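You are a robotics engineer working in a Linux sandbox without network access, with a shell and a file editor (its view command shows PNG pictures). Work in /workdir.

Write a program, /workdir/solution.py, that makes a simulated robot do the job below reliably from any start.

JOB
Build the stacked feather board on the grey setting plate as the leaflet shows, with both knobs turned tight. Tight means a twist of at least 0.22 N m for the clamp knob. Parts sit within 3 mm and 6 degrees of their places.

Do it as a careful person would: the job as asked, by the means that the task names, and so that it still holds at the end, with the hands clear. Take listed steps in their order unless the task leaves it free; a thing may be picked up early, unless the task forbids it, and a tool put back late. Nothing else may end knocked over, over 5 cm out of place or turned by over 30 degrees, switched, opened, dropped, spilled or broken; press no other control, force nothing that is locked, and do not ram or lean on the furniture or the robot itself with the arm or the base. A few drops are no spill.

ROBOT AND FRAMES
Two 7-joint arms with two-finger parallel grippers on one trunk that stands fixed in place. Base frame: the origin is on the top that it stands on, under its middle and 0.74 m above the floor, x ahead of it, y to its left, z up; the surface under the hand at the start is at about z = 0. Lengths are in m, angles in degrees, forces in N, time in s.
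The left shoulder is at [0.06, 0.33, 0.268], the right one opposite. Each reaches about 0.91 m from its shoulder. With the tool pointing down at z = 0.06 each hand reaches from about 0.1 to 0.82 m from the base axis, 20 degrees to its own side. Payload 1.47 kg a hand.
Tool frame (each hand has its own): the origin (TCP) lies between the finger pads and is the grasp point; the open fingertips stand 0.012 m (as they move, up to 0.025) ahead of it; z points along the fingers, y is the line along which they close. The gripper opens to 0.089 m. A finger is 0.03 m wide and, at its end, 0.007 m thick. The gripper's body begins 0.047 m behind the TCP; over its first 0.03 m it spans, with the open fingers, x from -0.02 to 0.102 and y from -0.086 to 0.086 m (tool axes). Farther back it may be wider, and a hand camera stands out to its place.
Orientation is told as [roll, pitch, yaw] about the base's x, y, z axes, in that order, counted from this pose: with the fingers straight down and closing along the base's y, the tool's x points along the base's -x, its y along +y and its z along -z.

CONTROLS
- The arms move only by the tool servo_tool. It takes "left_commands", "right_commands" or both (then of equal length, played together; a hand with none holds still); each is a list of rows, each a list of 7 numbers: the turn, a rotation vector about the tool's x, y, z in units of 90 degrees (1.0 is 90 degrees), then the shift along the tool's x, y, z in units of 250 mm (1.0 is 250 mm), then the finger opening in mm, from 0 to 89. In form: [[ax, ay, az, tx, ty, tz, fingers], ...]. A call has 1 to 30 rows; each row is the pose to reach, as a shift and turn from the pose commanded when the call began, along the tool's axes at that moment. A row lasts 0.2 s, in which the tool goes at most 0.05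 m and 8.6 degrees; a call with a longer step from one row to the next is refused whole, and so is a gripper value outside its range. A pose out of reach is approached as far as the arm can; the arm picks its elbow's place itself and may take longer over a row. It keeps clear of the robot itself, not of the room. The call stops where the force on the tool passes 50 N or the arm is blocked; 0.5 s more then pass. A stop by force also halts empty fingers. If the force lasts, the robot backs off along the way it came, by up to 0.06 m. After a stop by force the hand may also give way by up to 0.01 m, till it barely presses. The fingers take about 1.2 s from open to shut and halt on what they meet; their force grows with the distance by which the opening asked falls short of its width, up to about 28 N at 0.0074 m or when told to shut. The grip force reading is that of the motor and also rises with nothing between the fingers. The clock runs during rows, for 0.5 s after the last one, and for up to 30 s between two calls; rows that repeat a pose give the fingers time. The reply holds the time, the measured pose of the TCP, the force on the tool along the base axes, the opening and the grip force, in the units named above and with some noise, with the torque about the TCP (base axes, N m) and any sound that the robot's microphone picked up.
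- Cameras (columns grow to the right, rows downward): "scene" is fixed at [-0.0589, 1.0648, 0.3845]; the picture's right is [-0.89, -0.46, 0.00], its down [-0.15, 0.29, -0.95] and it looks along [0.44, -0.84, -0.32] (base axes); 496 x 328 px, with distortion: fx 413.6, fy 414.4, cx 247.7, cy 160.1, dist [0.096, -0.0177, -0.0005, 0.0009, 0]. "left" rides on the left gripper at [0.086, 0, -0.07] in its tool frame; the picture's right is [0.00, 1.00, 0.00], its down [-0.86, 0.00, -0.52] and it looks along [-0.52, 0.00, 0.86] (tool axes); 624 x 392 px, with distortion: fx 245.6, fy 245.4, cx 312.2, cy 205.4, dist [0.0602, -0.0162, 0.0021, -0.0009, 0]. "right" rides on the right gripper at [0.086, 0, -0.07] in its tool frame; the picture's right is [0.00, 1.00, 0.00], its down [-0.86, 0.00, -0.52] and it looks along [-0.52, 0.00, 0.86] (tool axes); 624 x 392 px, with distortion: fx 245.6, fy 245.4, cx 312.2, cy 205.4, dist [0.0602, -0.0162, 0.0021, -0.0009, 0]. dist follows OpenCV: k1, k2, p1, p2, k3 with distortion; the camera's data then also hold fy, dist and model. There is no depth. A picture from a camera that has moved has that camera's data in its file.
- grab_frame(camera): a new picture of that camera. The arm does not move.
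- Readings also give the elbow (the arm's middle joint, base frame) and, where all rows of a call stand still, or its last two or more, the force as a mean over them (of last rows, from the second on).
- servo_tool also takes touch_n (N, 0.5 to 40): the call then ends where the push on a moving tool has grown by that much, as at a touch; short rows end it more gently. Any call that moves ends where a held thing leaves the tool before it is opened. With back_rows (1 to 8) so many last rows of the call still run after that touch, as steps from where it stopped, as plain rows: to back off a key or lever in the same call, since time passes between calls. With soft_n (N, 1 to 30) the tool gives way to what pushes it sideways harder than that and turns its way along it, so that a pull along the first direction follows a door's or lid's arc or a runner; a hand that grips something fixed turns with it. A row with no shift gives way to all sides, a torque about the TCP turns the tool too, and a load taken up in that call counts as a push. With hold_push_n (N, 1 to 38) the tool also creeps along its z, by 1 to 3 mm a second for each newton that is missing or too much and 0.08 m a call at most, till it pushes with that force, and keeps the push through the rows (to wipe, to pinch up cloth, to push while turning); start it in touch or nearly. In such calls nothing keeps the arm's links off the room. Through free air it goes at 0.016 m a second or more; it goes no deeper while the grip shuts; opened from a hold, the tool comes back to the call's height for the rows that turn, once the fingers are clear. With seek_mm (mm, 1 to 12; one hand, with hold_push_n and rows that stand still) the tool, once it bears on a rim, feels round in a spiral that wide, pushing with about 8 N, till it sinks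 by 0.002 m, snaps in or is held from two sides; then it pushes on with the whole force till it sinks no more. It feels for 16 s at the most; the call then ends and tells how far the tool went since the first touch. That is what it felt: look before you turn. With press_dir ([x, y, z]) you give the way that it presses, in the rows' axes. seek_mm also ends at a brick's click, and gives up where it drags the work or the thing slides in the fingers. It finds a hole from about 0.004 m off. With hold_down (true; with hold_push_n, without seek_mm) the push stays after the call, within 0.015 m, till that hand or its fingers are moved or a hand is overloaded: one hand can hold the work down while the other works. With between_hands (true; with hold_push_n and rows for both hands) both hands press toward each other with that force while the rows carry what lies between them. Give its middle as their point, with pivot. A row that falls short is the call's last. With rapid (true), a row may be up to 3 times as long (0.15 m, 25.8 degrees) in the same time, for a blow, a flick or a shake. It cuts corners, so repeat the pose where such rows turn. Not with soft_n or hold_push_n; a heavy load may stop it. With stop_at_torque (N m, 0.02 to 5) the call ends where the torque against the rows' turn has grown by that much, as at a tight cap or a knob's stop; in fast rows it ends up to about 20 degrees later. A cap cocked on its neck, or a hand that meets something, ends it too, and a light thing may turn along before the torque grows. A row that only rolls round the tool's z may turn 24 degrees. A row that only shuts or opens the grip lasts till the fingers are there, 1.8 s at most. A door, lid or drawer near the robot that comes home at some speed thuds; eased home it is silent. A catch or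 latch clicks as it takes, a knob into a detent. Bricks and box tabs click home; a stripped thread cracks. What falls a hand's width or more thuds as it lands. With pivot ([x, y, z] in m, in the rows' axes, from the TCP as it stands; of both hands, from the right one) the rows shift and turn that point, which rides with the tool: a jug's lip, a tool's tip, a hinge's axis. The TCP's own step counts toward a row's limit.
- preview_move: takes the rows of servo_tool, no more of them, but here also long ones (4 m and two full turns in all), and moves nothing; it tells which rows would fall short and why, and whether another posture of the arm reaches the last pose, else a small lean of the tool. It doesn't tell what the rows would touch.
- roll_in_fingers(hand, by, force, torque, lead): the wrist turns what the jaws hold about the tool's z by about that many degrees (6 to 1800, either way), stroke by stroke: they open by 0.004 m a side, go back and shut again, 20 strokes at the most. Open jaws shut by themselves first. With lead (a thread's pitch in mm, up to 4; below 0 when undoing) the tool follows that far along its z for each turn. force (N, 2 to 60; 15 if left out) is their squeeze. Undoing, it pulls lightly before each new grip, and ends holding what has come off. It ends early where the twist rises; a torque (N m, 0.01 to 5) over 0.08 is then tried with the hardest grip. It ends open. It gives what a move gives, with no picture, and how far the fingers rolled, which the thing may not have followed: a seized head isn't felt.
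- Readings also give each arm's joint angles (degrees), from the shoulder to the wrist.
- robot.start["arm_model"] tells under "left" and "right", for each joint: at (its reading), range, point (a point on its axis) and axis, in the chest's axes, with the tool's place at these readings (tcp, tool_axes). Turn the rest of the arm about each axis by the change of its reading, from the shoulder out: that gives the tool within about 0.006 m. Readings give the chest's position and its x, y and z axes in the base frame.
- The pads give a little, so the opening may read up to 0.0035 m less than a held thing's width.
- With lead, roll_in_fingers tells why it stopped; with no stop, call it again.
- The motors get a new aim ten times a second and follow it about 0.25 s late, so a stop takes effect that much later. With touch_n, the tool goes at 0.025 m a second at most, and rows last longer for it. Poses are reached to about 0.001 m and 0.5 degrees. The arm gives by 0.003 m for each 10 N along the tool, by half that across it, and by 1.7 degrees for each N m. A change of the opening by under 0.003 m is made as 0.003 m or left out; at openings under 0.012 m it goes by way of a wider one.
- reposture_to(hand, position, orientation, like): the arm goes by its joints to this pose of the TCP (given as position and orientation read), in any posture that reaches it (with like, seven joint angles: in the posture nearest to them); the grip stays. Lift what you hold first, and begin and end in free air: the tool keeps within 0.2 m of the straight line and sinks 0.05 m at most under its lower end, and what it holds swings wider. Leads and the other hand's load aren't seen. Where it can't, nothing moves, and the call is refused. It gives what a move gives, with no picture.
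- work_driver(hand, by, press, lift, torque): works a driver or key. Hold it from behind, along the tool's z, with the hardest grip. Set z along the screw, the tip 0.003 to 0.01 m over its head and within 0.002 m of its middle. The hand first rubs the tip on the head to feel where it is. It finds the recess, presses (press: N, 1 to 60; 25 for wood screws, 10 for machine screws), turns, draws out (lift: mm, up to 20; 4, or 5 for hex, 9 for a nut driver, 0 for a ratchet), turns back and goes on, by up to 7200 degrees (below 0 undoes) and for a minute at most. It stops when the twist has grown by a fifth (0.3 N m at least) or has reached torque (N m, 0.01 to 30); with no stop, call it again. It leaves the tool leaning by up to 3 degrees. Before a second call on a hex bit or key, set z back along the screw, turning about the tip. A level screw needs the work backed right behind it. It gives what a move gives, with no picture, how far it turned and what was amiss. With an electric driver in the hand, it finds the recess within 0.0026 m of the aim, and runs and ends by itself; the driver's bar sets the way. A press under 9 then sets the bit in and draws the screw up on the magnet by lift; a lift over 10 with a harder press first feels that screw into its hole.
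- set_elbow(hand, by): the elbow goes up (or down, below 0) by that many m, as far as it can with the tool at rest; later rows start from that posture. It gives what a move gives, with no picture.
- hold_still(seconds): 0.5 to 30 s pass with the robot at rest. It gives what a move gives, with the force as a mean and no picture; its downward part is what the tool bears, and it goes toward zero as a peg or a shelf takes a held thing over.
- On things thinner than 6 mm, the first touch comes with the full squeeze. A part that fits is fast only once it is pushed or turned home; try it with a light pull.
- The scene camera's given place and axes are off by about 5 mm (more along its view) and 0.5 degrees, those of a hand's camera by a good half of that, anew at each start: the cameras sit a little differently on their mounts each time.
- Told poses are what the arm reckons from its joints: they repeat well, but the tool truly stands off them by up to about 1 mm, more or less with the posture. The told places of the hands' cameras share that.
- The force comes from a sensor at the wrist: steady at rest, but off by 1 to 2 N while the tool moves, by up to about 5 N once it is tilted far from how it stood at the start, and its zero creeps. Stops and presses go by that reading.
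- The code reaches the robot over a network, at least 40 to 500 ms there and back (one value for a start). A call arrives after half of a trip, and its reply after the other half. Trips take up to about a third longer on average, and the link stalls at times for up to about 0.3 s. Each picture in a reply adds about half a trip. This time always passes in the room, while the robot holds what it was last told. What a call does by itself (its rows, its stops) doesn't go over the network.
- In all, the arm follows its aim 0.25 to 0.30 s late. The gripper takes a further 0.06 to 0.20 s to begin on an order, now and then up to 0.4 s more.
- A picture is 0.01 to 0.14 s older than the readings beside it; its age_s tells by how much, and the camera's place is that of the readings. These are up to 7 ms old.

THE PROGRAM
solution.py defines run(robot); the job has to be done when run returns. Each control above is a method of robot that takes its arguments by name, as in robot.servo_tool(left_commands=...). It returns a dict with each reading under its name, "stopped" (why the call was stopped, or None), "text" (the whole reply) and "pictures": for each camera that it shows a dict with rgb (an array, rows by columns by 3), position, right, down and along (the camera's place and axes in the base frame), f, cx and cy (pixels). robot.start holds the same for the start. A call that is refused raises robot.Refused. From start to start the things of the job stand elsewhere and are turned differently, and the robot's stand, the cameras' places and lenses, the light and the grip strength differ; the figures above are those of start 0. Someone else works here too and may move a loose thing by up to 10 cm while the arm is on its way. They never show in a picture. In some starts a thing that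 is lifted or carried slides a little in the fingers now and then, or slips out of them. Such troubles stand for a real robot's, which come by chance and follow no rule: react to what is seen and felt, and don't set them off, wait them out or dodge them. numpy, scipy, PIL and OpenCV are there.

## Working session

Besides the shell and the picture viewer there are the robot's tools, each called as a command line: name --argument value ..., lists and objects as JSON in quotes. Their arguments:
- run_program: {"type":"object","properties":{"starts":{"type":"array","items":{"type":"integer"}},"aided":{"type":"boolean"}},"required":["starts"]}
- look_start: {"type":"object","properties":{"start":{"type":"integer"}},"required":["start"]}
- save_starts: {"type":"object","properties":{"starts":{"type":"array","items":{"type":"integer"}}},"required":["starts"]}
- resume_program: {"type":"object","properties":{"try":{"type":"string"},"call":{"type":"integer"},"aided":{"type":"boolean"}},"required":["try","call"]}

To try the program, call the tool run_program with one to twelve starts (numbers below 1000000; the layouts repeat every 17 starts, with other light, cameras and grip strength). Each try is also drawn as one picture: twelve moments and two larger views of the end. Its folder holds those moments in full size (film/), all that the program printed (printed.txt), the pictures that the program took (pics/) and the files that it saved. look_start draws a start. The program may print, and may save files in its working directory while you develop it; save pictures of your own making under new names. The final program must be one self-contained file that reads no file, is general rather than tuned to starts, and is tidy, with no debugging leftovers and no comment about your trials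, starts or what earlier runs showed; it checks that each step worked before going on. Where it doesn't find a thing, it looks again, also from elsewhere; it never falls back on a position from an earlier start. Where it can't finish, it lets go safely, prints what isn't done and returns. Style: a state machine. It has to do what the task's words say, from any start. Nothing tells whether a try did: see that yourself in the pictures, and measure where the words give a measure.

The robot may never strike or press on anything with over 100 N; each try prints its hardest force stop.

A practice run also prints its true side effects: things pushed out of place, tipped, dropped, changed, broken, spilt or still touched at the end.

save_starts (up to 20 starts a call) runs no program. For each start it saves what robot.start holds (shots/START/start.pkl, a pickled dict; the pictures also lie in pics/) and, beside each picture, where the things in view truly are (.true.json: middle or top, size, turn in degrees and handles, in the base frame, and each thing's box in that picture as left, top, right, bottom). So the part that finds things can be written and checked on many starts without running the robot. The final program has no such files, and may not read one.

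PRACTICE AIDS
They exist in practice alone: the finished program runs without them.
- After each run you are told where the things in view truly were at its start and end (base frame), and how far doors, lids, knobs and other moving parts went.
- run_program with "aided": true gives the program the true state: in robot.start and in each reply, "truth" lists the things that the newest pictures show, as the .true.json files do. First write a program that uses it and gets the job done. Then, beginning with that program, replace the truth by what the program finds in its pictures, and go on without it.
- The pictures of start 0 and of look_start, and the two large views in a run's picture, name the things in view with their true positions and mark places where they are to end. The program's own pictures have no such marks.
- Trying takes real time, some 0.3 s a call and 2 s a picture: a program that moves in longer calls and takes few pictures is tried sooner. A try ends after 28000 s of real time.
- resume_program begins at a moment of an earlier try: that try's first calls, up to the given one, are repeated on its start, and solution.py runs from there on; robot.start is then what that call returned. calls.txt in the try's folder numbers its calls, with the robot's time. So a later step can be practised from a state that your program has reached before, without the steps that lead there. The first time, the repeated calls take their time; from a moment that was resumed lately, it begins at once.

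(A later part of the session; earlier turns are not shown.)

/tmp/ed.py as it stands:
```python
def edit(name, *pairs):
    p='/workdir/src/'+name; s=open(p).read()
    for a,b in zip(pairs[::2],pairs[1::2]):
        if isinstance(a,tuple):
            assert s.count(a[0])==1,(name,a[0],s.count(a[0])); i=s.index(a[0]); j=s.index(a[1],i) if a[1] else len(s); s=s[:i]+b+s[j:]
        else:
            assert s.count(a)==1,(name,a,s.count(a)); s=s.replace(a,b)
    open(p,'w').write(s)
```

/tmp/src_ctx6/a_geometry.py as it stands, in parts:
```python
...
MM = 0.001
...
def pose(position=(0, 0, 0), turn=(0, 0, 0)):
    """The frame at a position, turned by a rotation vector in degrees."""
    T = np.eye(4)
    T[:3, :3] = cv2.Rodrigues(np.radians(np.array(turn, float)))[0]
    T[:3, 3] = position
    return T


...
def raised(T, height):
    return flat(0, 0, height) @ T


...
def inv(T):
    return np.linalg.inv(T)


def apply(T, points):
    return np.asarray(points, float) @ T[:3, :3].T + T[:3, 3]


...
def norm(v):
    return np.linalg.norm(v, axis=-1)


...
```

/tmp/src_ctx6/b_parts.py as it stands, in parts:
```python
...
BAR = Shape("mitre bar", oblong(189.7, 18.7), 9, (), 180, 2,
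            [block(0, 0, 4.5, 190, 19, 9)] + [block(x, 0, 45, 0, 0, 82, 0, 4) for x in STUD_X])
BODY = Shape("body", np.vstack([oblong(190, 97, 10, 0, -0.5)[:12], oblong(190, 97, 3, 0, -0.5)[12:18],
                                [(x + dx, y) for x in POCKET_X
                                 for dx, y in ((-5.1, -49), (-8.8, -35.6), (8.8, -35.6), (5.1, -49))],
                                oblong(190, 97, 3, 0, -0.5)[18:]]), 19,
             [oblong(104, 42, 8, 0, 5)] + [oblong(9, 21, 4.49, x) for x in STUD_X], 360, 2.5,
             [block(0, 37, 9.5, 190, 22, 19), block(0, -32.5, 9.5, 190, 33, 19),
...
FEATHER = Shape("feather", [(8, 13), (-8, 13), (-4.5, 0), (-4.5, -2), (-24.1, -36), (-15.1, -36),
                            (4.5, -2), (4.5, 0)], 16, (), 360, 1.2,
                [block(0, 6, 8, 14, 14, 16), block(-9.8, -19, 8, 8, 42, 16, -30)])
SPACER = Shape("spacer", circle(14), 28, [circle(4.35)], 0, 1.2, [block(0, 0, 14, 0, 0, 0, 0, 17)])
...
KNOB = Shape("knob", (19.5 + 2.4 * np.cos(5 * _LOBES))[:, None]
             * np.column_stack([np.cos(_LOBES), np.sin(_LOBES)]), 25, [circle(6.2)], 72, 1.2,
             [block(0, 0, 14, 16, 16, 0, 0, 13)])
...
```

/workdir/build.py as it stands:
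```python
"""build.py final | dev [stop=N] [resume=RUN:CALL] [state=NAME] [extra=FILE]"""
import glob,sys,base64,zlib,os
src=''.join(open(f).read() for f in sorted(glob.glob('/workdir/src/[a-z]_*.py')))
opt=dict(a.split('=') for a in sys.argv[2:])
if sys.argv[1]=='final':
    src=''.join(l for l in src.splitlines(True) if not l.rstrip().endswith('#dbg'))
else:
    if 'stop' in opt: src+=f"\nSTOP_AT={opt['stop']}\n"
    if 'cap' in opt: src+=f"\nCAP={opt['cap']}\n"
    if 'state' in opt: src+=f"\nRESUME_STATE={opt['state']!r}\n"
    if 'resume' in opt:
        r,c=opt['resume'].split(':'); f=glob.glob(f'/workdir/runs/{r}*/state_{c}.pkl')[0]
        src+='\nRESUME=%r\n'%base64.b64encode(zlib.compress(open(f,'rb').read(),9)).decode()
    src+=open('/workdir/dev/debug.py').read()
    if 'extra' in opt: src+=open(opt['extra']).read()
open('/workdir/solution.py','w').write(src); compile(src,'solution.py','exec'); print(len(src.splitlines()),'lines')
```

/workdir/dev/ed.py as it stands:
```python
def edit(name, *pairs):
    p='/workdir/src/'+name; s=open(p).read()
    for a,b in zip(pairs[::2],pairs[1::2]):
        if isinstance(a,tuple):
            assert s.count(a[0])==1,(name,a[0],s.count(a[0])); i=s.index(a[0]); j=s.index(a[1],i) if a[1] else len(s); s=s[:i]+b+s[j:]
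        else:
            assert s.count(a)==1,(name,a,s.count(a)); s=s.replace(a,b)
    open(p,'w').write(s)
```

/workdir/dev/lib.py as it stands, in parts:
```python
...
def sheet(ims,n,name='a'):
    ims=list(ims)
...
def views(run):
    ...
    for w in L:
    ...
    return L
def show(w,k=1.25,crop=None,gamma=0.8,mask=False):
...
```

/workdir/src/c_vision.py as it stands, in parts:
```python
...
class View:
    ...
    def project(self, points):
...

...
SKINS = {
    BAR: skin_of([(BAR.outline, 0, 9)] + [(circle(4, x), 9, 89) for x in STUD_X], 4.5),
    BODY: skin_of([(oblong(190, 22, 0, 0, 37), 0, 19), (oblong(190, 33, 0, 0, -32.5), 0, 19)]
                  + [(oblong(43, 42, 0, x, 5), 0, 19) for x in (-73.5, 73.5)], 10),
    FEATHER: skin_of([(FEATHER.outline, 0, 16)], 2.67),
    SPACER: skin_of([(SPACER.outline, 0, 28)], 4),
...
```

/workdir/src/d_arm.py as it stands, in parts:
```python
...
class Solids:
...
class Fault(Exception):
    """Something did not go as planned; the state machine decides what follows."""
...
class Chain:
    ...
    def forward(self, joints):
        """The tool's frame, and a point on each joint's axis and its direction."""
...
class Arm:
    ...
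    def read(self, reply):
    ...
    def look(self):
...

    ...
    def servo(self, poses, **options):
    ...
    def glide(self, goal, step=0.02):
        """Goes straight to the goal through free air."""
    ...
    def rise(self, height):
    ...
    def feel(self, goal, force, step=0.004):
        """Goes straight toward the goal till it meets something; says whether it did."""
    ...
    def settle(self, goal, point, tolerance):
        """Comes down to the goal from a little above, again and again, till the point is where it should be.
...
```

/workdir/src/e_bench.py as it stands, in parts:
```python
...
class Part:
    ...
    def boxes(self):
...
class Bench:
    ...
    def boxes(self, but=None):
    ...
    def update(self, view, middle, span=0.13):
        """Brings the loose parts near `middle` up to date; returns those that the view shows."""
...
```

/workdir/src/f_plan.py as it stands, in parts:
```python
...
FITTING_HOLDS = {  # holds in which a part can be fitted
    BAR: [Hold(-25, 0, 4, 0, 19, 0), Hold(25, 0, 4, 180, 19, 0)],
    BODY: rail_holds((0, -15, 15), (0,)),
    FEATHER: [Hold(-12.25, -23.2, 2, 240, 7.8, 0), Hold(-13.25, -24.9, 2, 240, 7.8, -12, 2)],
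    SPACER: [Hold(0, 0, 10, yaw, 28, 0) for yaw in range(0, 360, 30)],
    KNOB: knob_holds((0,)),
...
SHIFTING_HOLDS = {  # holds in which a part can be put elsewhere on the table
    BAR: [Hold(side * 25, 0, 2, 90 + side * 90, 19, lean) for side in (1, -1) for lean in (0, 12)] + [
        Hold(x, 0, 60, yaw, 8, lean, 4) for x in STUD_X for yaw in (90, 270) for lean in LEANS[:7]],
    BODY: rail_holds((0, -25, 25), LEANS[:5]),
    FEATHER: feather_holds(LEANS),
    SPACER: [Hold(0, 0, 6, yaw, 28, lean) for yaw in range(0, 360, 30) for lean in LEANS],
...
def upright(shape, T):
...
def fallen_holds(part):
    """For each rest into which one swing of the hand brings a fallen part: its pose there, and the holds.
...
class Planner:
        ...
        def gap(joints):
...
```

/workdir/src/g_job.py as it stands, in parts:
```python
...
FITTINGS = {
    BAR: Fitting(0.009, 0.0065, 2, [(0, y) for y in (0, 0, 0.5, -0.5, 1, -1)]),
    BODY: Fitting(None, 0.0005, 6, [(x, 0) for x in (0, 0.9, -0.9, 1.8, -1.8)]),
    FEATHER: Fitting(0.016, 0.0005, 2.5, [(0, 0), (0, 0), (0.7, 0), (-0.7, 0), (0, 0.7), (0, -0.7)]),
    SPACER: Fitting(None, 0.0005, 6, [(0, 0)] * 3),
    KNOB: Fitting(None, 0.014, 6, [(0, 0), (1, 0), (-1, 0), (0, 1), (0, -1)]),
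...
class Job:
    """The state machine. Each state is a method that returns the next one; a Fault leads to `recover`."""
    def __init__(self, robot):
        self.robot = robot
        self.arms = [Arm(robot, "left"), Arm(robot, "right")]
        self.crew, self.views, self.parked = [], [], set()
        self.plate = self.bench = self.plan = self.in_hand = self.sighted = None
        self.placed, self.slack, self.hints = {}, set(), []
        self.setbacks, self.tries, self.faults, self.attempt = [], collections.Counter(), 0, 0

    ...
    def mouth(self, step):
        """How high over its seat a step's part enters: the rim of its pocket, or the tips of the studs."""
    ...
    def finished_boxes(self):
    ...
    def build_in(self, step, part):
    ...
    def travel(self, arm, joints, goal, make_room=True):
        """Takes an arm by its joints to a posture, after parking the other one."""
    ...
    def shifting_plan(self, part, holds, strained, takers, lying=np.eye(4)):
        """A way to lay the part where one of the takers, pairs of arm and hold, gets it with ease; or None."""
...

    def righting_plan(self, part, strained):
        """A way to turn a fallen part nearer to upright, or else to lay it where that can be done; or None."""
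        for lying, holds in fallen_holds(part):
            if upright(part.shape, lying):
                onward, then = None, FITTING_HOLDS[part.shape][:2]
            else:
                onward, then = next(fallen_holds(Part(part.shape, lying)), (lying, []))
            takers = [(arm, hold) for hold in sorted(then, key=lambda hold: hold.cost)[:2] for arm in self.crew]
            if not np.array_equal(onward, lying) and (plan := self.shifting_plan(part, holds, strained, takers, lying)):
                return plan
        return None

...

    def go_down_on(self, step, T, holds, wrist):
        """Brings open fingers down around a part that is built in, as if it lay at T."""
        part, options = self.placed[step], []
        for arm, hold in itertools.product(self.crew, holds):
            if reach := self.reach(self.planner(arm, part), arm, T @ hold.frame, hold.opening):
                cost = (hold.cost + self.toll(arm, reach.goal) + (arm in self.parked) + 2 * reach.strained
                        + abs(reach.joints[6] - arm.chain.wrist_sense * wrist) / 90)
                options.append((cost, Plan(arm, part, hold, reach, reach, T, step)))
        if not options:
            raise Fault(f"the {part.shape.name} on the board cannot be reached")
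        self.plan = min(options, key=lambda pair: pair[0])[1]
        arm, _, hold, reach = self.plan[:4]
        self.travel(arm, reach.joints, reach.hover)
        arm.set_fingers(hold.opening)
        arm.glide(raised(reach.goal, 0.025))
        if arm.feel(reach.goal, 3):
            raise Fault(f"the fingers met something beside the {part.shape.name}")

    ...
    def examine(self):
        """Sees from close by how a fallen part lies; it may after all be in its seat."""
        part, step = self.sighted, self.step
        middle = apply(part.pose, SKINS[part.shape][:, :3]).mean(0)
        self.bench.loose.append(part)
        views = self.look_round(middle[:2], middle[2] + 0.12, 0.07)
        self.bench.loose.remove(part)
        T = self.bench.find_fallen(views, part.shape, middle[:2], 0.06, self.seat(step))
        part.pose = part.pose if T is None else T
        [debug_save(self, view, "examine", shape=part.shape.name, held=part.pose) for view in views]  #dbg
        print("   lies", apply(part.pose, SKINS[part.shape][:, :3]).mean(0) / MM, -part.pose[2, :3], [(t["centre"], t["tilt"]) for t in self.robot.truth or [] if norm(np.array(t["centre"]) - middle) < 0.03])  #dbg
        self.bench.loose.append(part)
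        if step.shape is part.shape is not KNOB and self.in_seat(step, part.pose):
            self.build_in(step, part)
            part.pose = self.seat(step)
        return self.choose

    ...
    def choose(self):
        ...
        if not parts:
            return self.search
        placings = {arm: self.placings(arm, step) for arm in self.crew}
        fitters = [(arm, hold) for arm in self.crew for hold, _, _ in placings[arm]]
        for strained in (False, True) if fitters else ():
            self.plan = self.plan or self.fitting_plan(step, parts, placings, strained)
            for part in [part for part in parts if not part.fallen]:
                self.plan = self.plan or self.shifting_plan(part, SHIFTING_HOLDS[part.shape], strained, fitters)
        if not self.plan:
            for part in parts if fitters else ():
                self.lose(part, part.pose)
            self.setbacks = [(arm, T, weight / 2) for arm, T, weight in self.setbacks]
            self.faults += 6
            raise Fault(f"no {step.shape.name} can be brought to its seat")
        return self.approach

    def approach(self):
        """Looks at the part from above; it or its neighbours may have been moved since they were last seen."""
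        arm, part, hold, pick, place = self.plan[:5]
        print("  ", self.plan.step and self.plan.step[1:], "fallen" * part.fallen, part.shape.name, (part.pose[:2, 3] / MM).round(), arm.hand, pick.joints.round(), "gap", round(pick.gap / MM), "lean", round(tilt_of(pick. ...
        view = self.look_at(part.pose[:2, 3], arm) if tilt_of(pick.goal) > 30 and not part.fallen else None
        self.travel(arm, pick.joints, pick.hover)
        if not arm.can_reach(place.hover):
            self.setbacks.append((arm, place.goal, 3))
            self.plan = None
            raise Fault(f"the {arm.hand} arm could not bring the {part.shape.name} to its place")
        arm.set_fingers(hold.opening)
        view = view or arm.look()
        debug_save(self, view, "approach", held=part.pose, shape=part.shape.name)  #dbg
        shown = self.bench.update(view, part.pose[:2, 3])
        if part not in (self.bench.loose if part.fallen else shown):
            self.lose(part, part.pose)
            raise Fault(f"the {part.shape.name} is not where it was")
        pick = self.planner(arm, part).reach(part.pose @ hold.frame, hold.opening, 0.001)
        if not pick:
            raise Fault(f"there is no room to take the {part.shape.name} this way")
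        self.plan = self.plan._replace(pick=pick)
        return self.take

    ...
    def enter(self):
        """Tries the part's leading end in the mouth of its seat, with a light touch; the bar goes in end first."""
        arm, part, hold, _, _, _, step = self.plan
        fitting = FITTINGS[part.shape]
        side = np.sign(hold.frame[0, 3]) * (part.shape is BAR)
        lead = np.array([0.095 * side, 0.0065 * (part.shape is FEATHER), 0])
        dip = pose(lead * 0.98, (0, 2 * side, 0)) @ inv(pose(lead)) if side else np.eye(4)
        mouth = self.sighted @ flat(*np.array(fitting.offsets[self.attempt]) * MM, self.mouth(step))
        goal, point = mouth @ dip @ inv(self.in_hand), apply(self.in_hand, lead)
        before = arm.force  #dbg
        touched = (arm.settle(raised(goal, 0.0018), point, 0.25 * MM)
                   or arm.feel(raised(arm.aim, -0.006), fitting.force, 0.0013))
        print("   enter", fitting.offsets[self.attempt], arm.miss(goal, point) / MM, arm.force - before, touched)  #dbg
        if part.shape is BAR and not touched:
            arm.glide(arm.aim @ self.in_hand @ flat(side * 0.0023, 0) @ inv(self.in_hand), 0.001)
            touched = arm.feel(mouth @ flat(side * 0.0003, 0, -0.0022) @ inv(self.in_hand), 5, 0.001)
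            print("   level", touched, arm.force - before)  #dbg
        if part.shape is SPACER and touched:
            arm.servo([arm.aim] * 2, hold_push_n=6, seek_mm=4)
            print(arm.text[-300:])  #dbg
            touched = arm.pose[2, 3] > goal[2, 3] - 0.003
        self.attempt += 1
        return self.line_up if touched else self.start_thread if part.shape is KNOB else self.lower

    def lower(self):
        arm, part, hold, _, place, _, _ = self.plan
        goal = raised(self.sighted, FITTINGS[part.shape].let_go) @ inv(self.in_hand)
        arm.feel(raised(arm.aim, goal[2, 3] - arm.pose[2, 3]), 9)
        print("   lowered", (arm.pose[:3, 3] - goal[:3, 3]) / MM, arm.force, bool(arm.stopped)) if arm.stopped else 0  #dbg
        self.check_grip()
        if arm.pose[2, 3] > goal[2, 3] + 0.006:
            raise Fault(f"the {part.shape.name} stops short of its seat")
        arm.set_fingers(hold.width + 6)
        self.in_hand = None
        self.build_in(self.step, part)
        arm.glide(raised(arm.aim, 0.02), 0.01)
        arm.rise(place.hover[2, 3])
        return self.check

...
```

View /workdir/v/a.png

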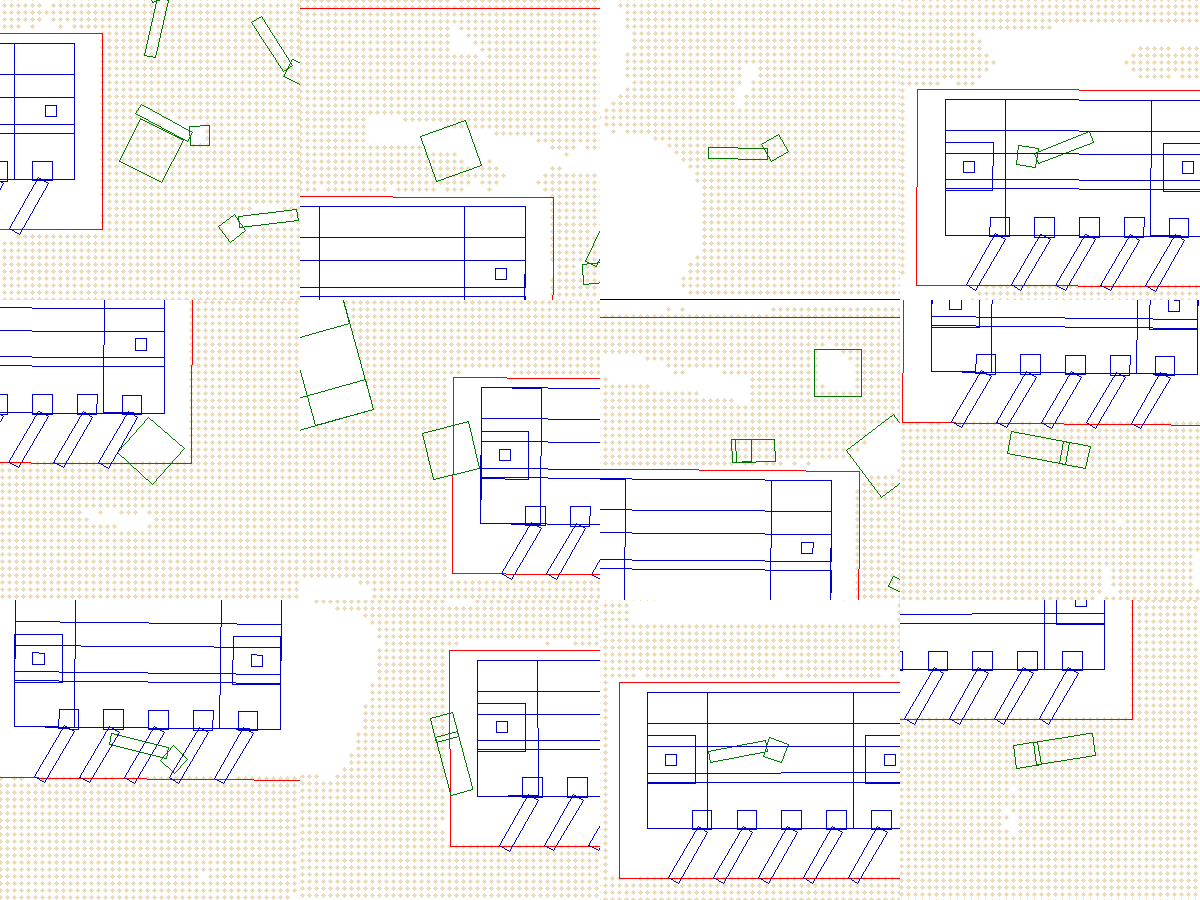

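```bash
cd /workdir; export OMP_NUM_THREADS=1; python - <<'E'
exec(open('/workdir/dev/ed.py').read())
edit('g_job.py',
('''    def righting_plan(self, part, strained):''','''    def go_down_on('''),
'''    def aside_plan(self, part, strained):
        """A way to put an upright part where it is easy to get at, or None."""
        takers = [(self.crew[0], FITTING_HOLDS[part.shape][0])]
        return self.shifting_plan(part, SHIFTING_HOLDS[part.shape], strained, takers)

    def righting_plan(self, part, strained):
        """A way to turn a fallen part nearer to upright, or else to lay it where that can be done; or None."""
        for lying, holds in fallen_holds(part):
            if upright(part.shape, lying):
                lying, onward, then = np.eye(4), None, FITTING_HOLDS[part.shape][:2]
            else:
                onward, then = next(fallen_holds(Part(part.shape, lying)), (lying, []))
            takers = [(arm, hold) for hold in sorted(then, key=lambda hold: hold.cost)[:2] for arm in self.crew]
            if not np.array_equal(onward, lying) and (plan := self.shifting_plan(part, holds, strained, takers, lying)):
                return plan
        return None

    def clearing_plan(self):
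        """A way to right a fallen part, or to shift one that the board would make hard to get at; or None."""
        for part, strained in itertools.product(self.bench.loose, (False, True)):
            if part in self.handy or self.tries["clearing", part] >= 3:
                continue
            picks = self.picks(part, SHIFTING_HOLDS[part.shape], strained, self.finished_boxes())
            if not part.fallen and (part.shape is BAR or any(pick.gap > 0.006 for *_, pick in picks)):
                self.handy.add(part)
                continue
            plan = (self.righting_plan if part.fallen else self.aside_plan)(part, strained)
            self.tries["clearing", part] += bool(plan or strained)
            if plan:
                return plan
        return None

    def freeing_plan(self, parts):
        """A way to shift a neighbour that keeps the fingers from these parts, or None."""
        skin = np.vstack([apply(part.pose, SKINS[part.shape][:, :3]) for part in parts])
        for other in self.bench.loose:
            near = Solids(other.boxes()).gap(np.column_stack([skin, np.zeros(len(skin))])) < 0.03
            if near and not (other.fallen or other in parts or self.tries["freeing", other]):
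                self.tries["freeing", other] += 1
                if plan := self.aside_plan(other, False) or self.aside_plan(other, True):
                    return plan
        return None

''',
'''        self.placed, self.slack, self.hints = {}, set(), []
''','''        self.placed, self.slack, self.handy, self.hints = {}, set(), set(), []
''',
'''        if not self.plan:
            for part in parts if fitters else ():
''','''        self.plan = self.plan or self.freeing_plan(parts)
        if not self.plan:
            for part in parts if fitters else ():
''',
'''        before = arm.force  #dbg
        touched = (arm.settle(raised(goal, 0.0018), point, 0.25 * MM)
                   or arm.feel(raised(arm.aim, -0.006), fitting.force, 0.0013))
''','''        before = arm.force
        touched = (arm.settle(raised(goal, 0.0018), point, 0.25 * MM)
                   or arm.feel(raised(arm.aim, -0.006), fitting.force, 0.0013)
                   or arm.force[2] - before[2] > 0.3 * fitting.force)
''',
'''        goal = raised(self.sighted, FITTINGS[part.shape].let_go) @ inv(self.in_hand)
        arm.feel(raised(arm.aim, goal[2, 3] - arm.pose[2, 3]), 9)
''','''        fitting = FITTINGS[part.shape]
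        goal = raised(self.sighted, fitting.let_go) @ inv(self.in_hand)
        touched = arm.feel(raised(arm.aim, goal[2, 3] - arm.pose[2, 3]), fitting.force + 2)
''',
'''        if arm.pose[2, 3] > goal[2, 3] + 0.006:
            raise Fault(f"the {part.shape.name} stops short of its seat")
''','''        if touched and arm.pose[2, 3] > goal[2, 3] + 0.0015:
            arm.rise(goal[2, 3] + self.mouth(step) + 0.005)
            return self.line_up
''',
'''    def lower(self):
        arm, part, hold, _, place, _, _ = self.plan
''','''    def lower(self):
        """Lowers the part to its seat and lets go; one that binds on the way is drawn out for another try."""
        arm, part, hold, _, place, _, step = self.plan
''',
'''        self.build_in(self.step, part)
        arm.glide(raised(arm.aim, 0.02), 0.01)''','''        self.build_in(step, part)
        arm.glide(raised(arm.aim, 0.02), 0.01)''')
E
grep -n -B3 -A3 "not where it was" runs/033_start22/log.txt | cut -c1-170 | head -40
cat > dev/x14.py <<'E'
exec(open('/workdir/dev/lib.py').read())
ims=[]
for w in views('033_start22'):
    if w['tag']=='approach' and norm(w['held'][:2,3]-(0.115,0.207))<0.01:
        c=w['view'].project(w['held'][None,:3,3])[0]; x,y=int(np.clip(c[0]-100,0,424)),int(np.clip(c[1]-75,0,242))
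        ims.append(show(w,2.0,(x,y,x+200,y+150),mask=True))
sheet(ims,3)
E
python dev/x14.py
```

```text
149-   refused left [ 60. -27.   2. 136.   1.  71. -18.] [array([ 16., -98.,  46., 177.,  46., 100., -12.])]
150-   refused left [ 61. -27.   2. 136.   1.  71.  -0.] [array([ 63., -27.,   0., 136.,   0.,  71.,   1.]), array([ 16., -98.,  46., 177.,  46., 100., -12.])]
151-   refused left [ 60. -27.   2. 136.   1.  71.  31.] [array([ 63., -27.,   0., 136.,   0.,  71.,   1.]), array([ 62., -27.,   0., 135.,   0.,  71.,  32.]), array([ 16
152:approach: the feather is not where it was
153-[recover call 467 t 696]
154-[choose call 470 t 698]
155-   fallen []
--
158-   refused left [ 61. -27.   2. 135.   1.  71.  67.] [array([ 63., -27.,   0., 135.,   0.,  71.,  68.]), array([ 17., -97.,  45., 177.,  46.,  99., -17.])]
159-   refused left [ 63. -27.  -0. 136.  -0.  71.  40.] [array([ 63., -27.,   0., 135.,   0.,  71.,  40.]), array([ 17., -97.,  45., 177.,  46.,  99., -17.])]
160-   refused left [ 61. -27.   1. 136.   1.  71.  26.] [array([ 63., -27.,  -0., 135.,  -0.,  71.,  40.]), array([ 62., -27.,   0., 136.,   0.,  71.,  26.]), array([ 17
161:approach: the feather is not where it was
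162-[recover call 488 t 724]
163-[choose call 491 t 726]
164-   fallen []
--
167-   refused left [ 61. -27.   2. 135.   1.  71.  67.] [array([ 63., -27.,   0., 135.,   0.,  71.,  68.]), array([ 17., -98.,  45., 177.,  46., 100., -17.])]
168-   refused left [ 65. -27.  -2. 136.  -1.  71.  41.] [array([ 63., -27.,   0., 135.,   0.,  71.,  40.]), array([ 17., -98.,  45., 177.,  46., 100., -17.])]
169-   refused left [ 62. -27.   1. 136.   0.  71.  26.] [array([ 63., -27.,  -0., 135.,  -0.,  71.,  40.]), array([ 62., -27.,   0., 136.,   0.,  71.,  26.]), array([ 17
170:approach: the feather is not where it was
171-[recover call 509 t 752]
172-[choose call 512 t 754]
173-   fallen []
```

View /workdir/v/a.png

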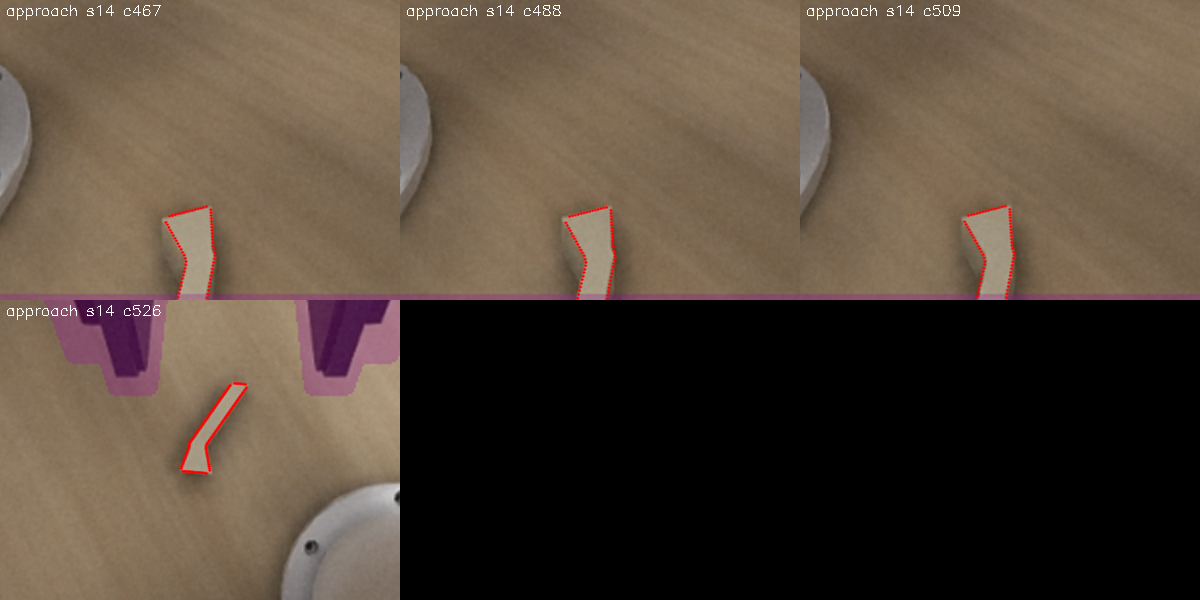

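```bash
cd /workdir; export OMP_NUM_THREADS=1; python - <<'E'
exec(open('/workdir/dev/ed.py').read())
edit('g_job.py',
'''        shown = self.bench.update(view, part.pose[:2, 3])
        if part not in (self.bench.loose if part.fallen else shown):
''','''        shown = self.bench.update(view, part.pose[:2, 3])
        if part in self.bench.loose and not (part.fallen or part in shown):
            arm.glide(raised(pick.goal, 0.07))
            shown = self.bench.update(arm.look(), part.pose[:2, 3])
        if part not in (self.bench.loose if part.fallen else shown):
''')
E
cd dev; time python testplan.py -v
```

```text
0 y0.22 rlrrrrllrlrrrLlRllr 5 1
   shift feather [ 0.049 -0.086] -> [0.48 0.1 ] lean 28 gap 21
   shift feather [ 0.123 -0.212] -> [0.48 0.1 ] lean 28 gap 26
1 y0.27 LllrrrlllllrrrlLllLl 5 1
   shift feather [0.224 0.351] -> [0.26 0.06] lean 28 gap 18
   shift feather [0.606 0.042] -> [0.48 0.06] lean 0 gap 5
   shift knob [0.162 0.234] -> [0.3 0.1] lean 28 gap 36
2 y0.37 lllllllllLlllLlLlLlll 4 1
   shift body [0.144 0.501] -> [0.28 0.62] lean 15 gap 43
   shift feather [0.221 0.215] -> [0.48 0.46] lean 40 gap 10
   shift feather [ 0.532 -0.086] -> [0.42 0.16] lean 0 gap 19
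   shift feather [0.082 0.184] -> [0.48 0.46] lean 40 gap 34
3 y0.17 rlrrrrrrrLlrrrLrLlll 5 1
   shift body [0.225 0.403] -> [0.3  0.54] lean 15 gap 26
   shift feather [ 0.24  -0.305] -> [ 0.28 -0.02] lean 0 gap 26
   shift feather [0.18  0.229] -> [ 0.28 -0.02] lean 28 gap 10
4 y0.12 llrrrrrrrRlrl'l'lLrrr 6 1
   shift body [0.201 0.284] -> [0.28 0.44] lean 28 gap 9
   shift feather [ 0.113 -0.161] -> [ 0.28 -0.06] lean 0 gap 9
5 y0.47 lllllllllllLlLlLlLlll 4 1
   shift feather [0.211 0.373] -> [0.32 0.26] lean 28 gap 28
   shift feather [0.452 0.129] -> [0.4  0.28] lean 0 gap 36
   shift feather [0.114 0.207] -> [0.26 0.26] lean 40 gap 17
   shift feather [0.127 0.453] -> [0.32 0.66] lean 28 gap 29
6 y0.22 LllrrrrrrLlLllllllll 7 1
   shift feather [0.182 0.294] -> [0.5  0.48] lean 28 gap 6
   shift spacer [ 0.091 -0.032] -> [0.34 0.04] lean 15 gap 15
   shift body [0.16  0.486] -> [ 0.26 -0.28] lean 15 gap 43
7 y0.12 llrrrrrrllrrrrrrRr 5 1
   shift knob [ 0.14  -0.243] -> [ 0.3  -0.04] lean 40 gap 10
8 y-0.03 llllllllrrrrrlRrrRr 8 2
   shift feather [ 0.175 -0.43 ] -> [ 0.3  -0.22] lean 40 gap 17
   shift knob [ 0.191 -0.337] -> [ 0.3 -0.2] lean 28 gap 26
9 y0.57 lllllllllllLlLlLlLlll 4 0
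   shift feather [0.223 0.455] -> [0.3  0.38] lean 28 gap 16
   shift feather [0.077 0.213] -> [0.28 0.38] lean 40 gap 16
   shift feather [0.129 0.25 ] -> [0.28 0.38] lean 50 gap 11
   shift feather [0.11  0.425] -> [0.28 0.38] lean 40 gap 15
10 y0.57 llllllllllllLlLlLlll 4 0
   shift feather [0.263 0.344] -> [0.3  0.38] lean 15 gap 39
   shift feather [0.162 0.469] -> [0.28 0.38] lean 15 gap 38
   shift feather [0.134 0.255] -> [0.28 0.38] lean 40 gap 14
11 y0.07 rrrrrrrrRrlrLrRrLrRrrr 6 1
   shift spacer [ 0.101 -0.23 ] -> [ 0.3  -0.08] lean 28 gap 16
   shift feather [ 0.199 -0.254] -> [ 0.3  -0.12] lean 15 gap 4
   shift feather [ 0.25  -0.409] -> [ 0.32 -0.12] lean 15 gap 28
   shift feather [0.101 0.006] -> [ 0.28 -0.12] lean 0 gap 24
   shift feather [ 0.562 -0.367] -> [ 0.34 -0.12] lean 0 gap 33
12 y0.22 LllrrrrrrlllllLlLlll 6 1
   shift spacer [0.177 0.238] -> [0.32 0.38] lean 28 gap 15
   shift feather [ 0.593 -0.048] -> [0.42 0.08] lean 15 gap 12
   shift feather [ 0.165 -0.22 ] -> [0.26 0.  ] lean 15 gap 13
13 y0.22 Lllrrrrrrrl!lllrRrrr 7 1
   shift feather [0.194 0.2  ] -> [0.4  0.38] lean 28 gap 4
   shift feather [ 0.166 -0.211] -> [0.26 0.04] lean 40 gap 17
14 y0.27 llrrrrrlllrl'LlLlLlll 5 0
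   shift feather [0.078 0.204] -> [0.26 0.08] lean 28 gap 38
   shift feather [0.18  0.241] -> [0.26 0.08] lean 28 gap 37
   shift feather [ 0.16  -0.174] -> [0.26 0.08] lean 0 gap 29
15 y0.22 rlrrrrllLllrrrrlll 5 0
   shift spacer [0.181 0.292] -> [0.3  0.38] lean 28 gap 14
16 y0.27 llrrrllllll'llLlLlll 5 1
   shift feather [0.188 0.37 ] -> [0.46 0.42] lean 50 gap 6
   shift feather [0.197 0.239] -> [0.46 0.42] lean 28 gap 16
real	0m45.964s
user	1m27.894s
sys	0m0.442s
```

```bash
cd /workdir; cat > dev/e3.py <<'E'

# practice only: lets go of some parts on their way, to exercise the recovery
_carry = Job.carry; DROPPED = set(); RNG = []
def carry(self):
    arm, part, hold, pick, place, _, step = self.plan
    if not RNG: RNG.append(np.random.default_rng(int(abs(self.plate[0, 3] * 1e7)) % 100003))
    rng = RNG[0]
    if step and step not in DROPPED:
        DROPPED.add(step)
        if rng.random() < {FEATHER: 0.25, SPACER: 0.35, KNOB: 0.45, BODY: 0.15, BAR: 0.15}[part.shape]:
            f = rng.uniform(0, 1); j = pick.joints + f * (place.joints - pick.joints)
            self.travel(arm, j, arm.chain.forward(j)[0])
            arm.opening = float(hold.width + 8)
            with contextlib.suppress(Fault): arm.servo([arm.aim] * 2)
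            print("DROP", part.shape.name, step[1:], "%.2f" % f, arm.pose[:3, 3] - self.plate[:3, 3])
            raise Fault("test drop")
    return _carry(self)
Job.carry = carry
E
sed -i 's#f=glob.glob(f./workdir/runs/{r}\*/state_{c}.pkl.)\[0\]#f=min(glob.glob(f"/workdir/runs/{r}*/state_{c}.pkl"),key=len)#' build.py; grep -n "state_" build.py; python build.py dev cap=1300 extra=dev/e3.py
```

```text
12:        r,c=opt['resume'].split(':'); f=min(glob.glob(f"/workdir/runs/{r}*/state_{c}.pkl"),key=len)
1946 lines
```

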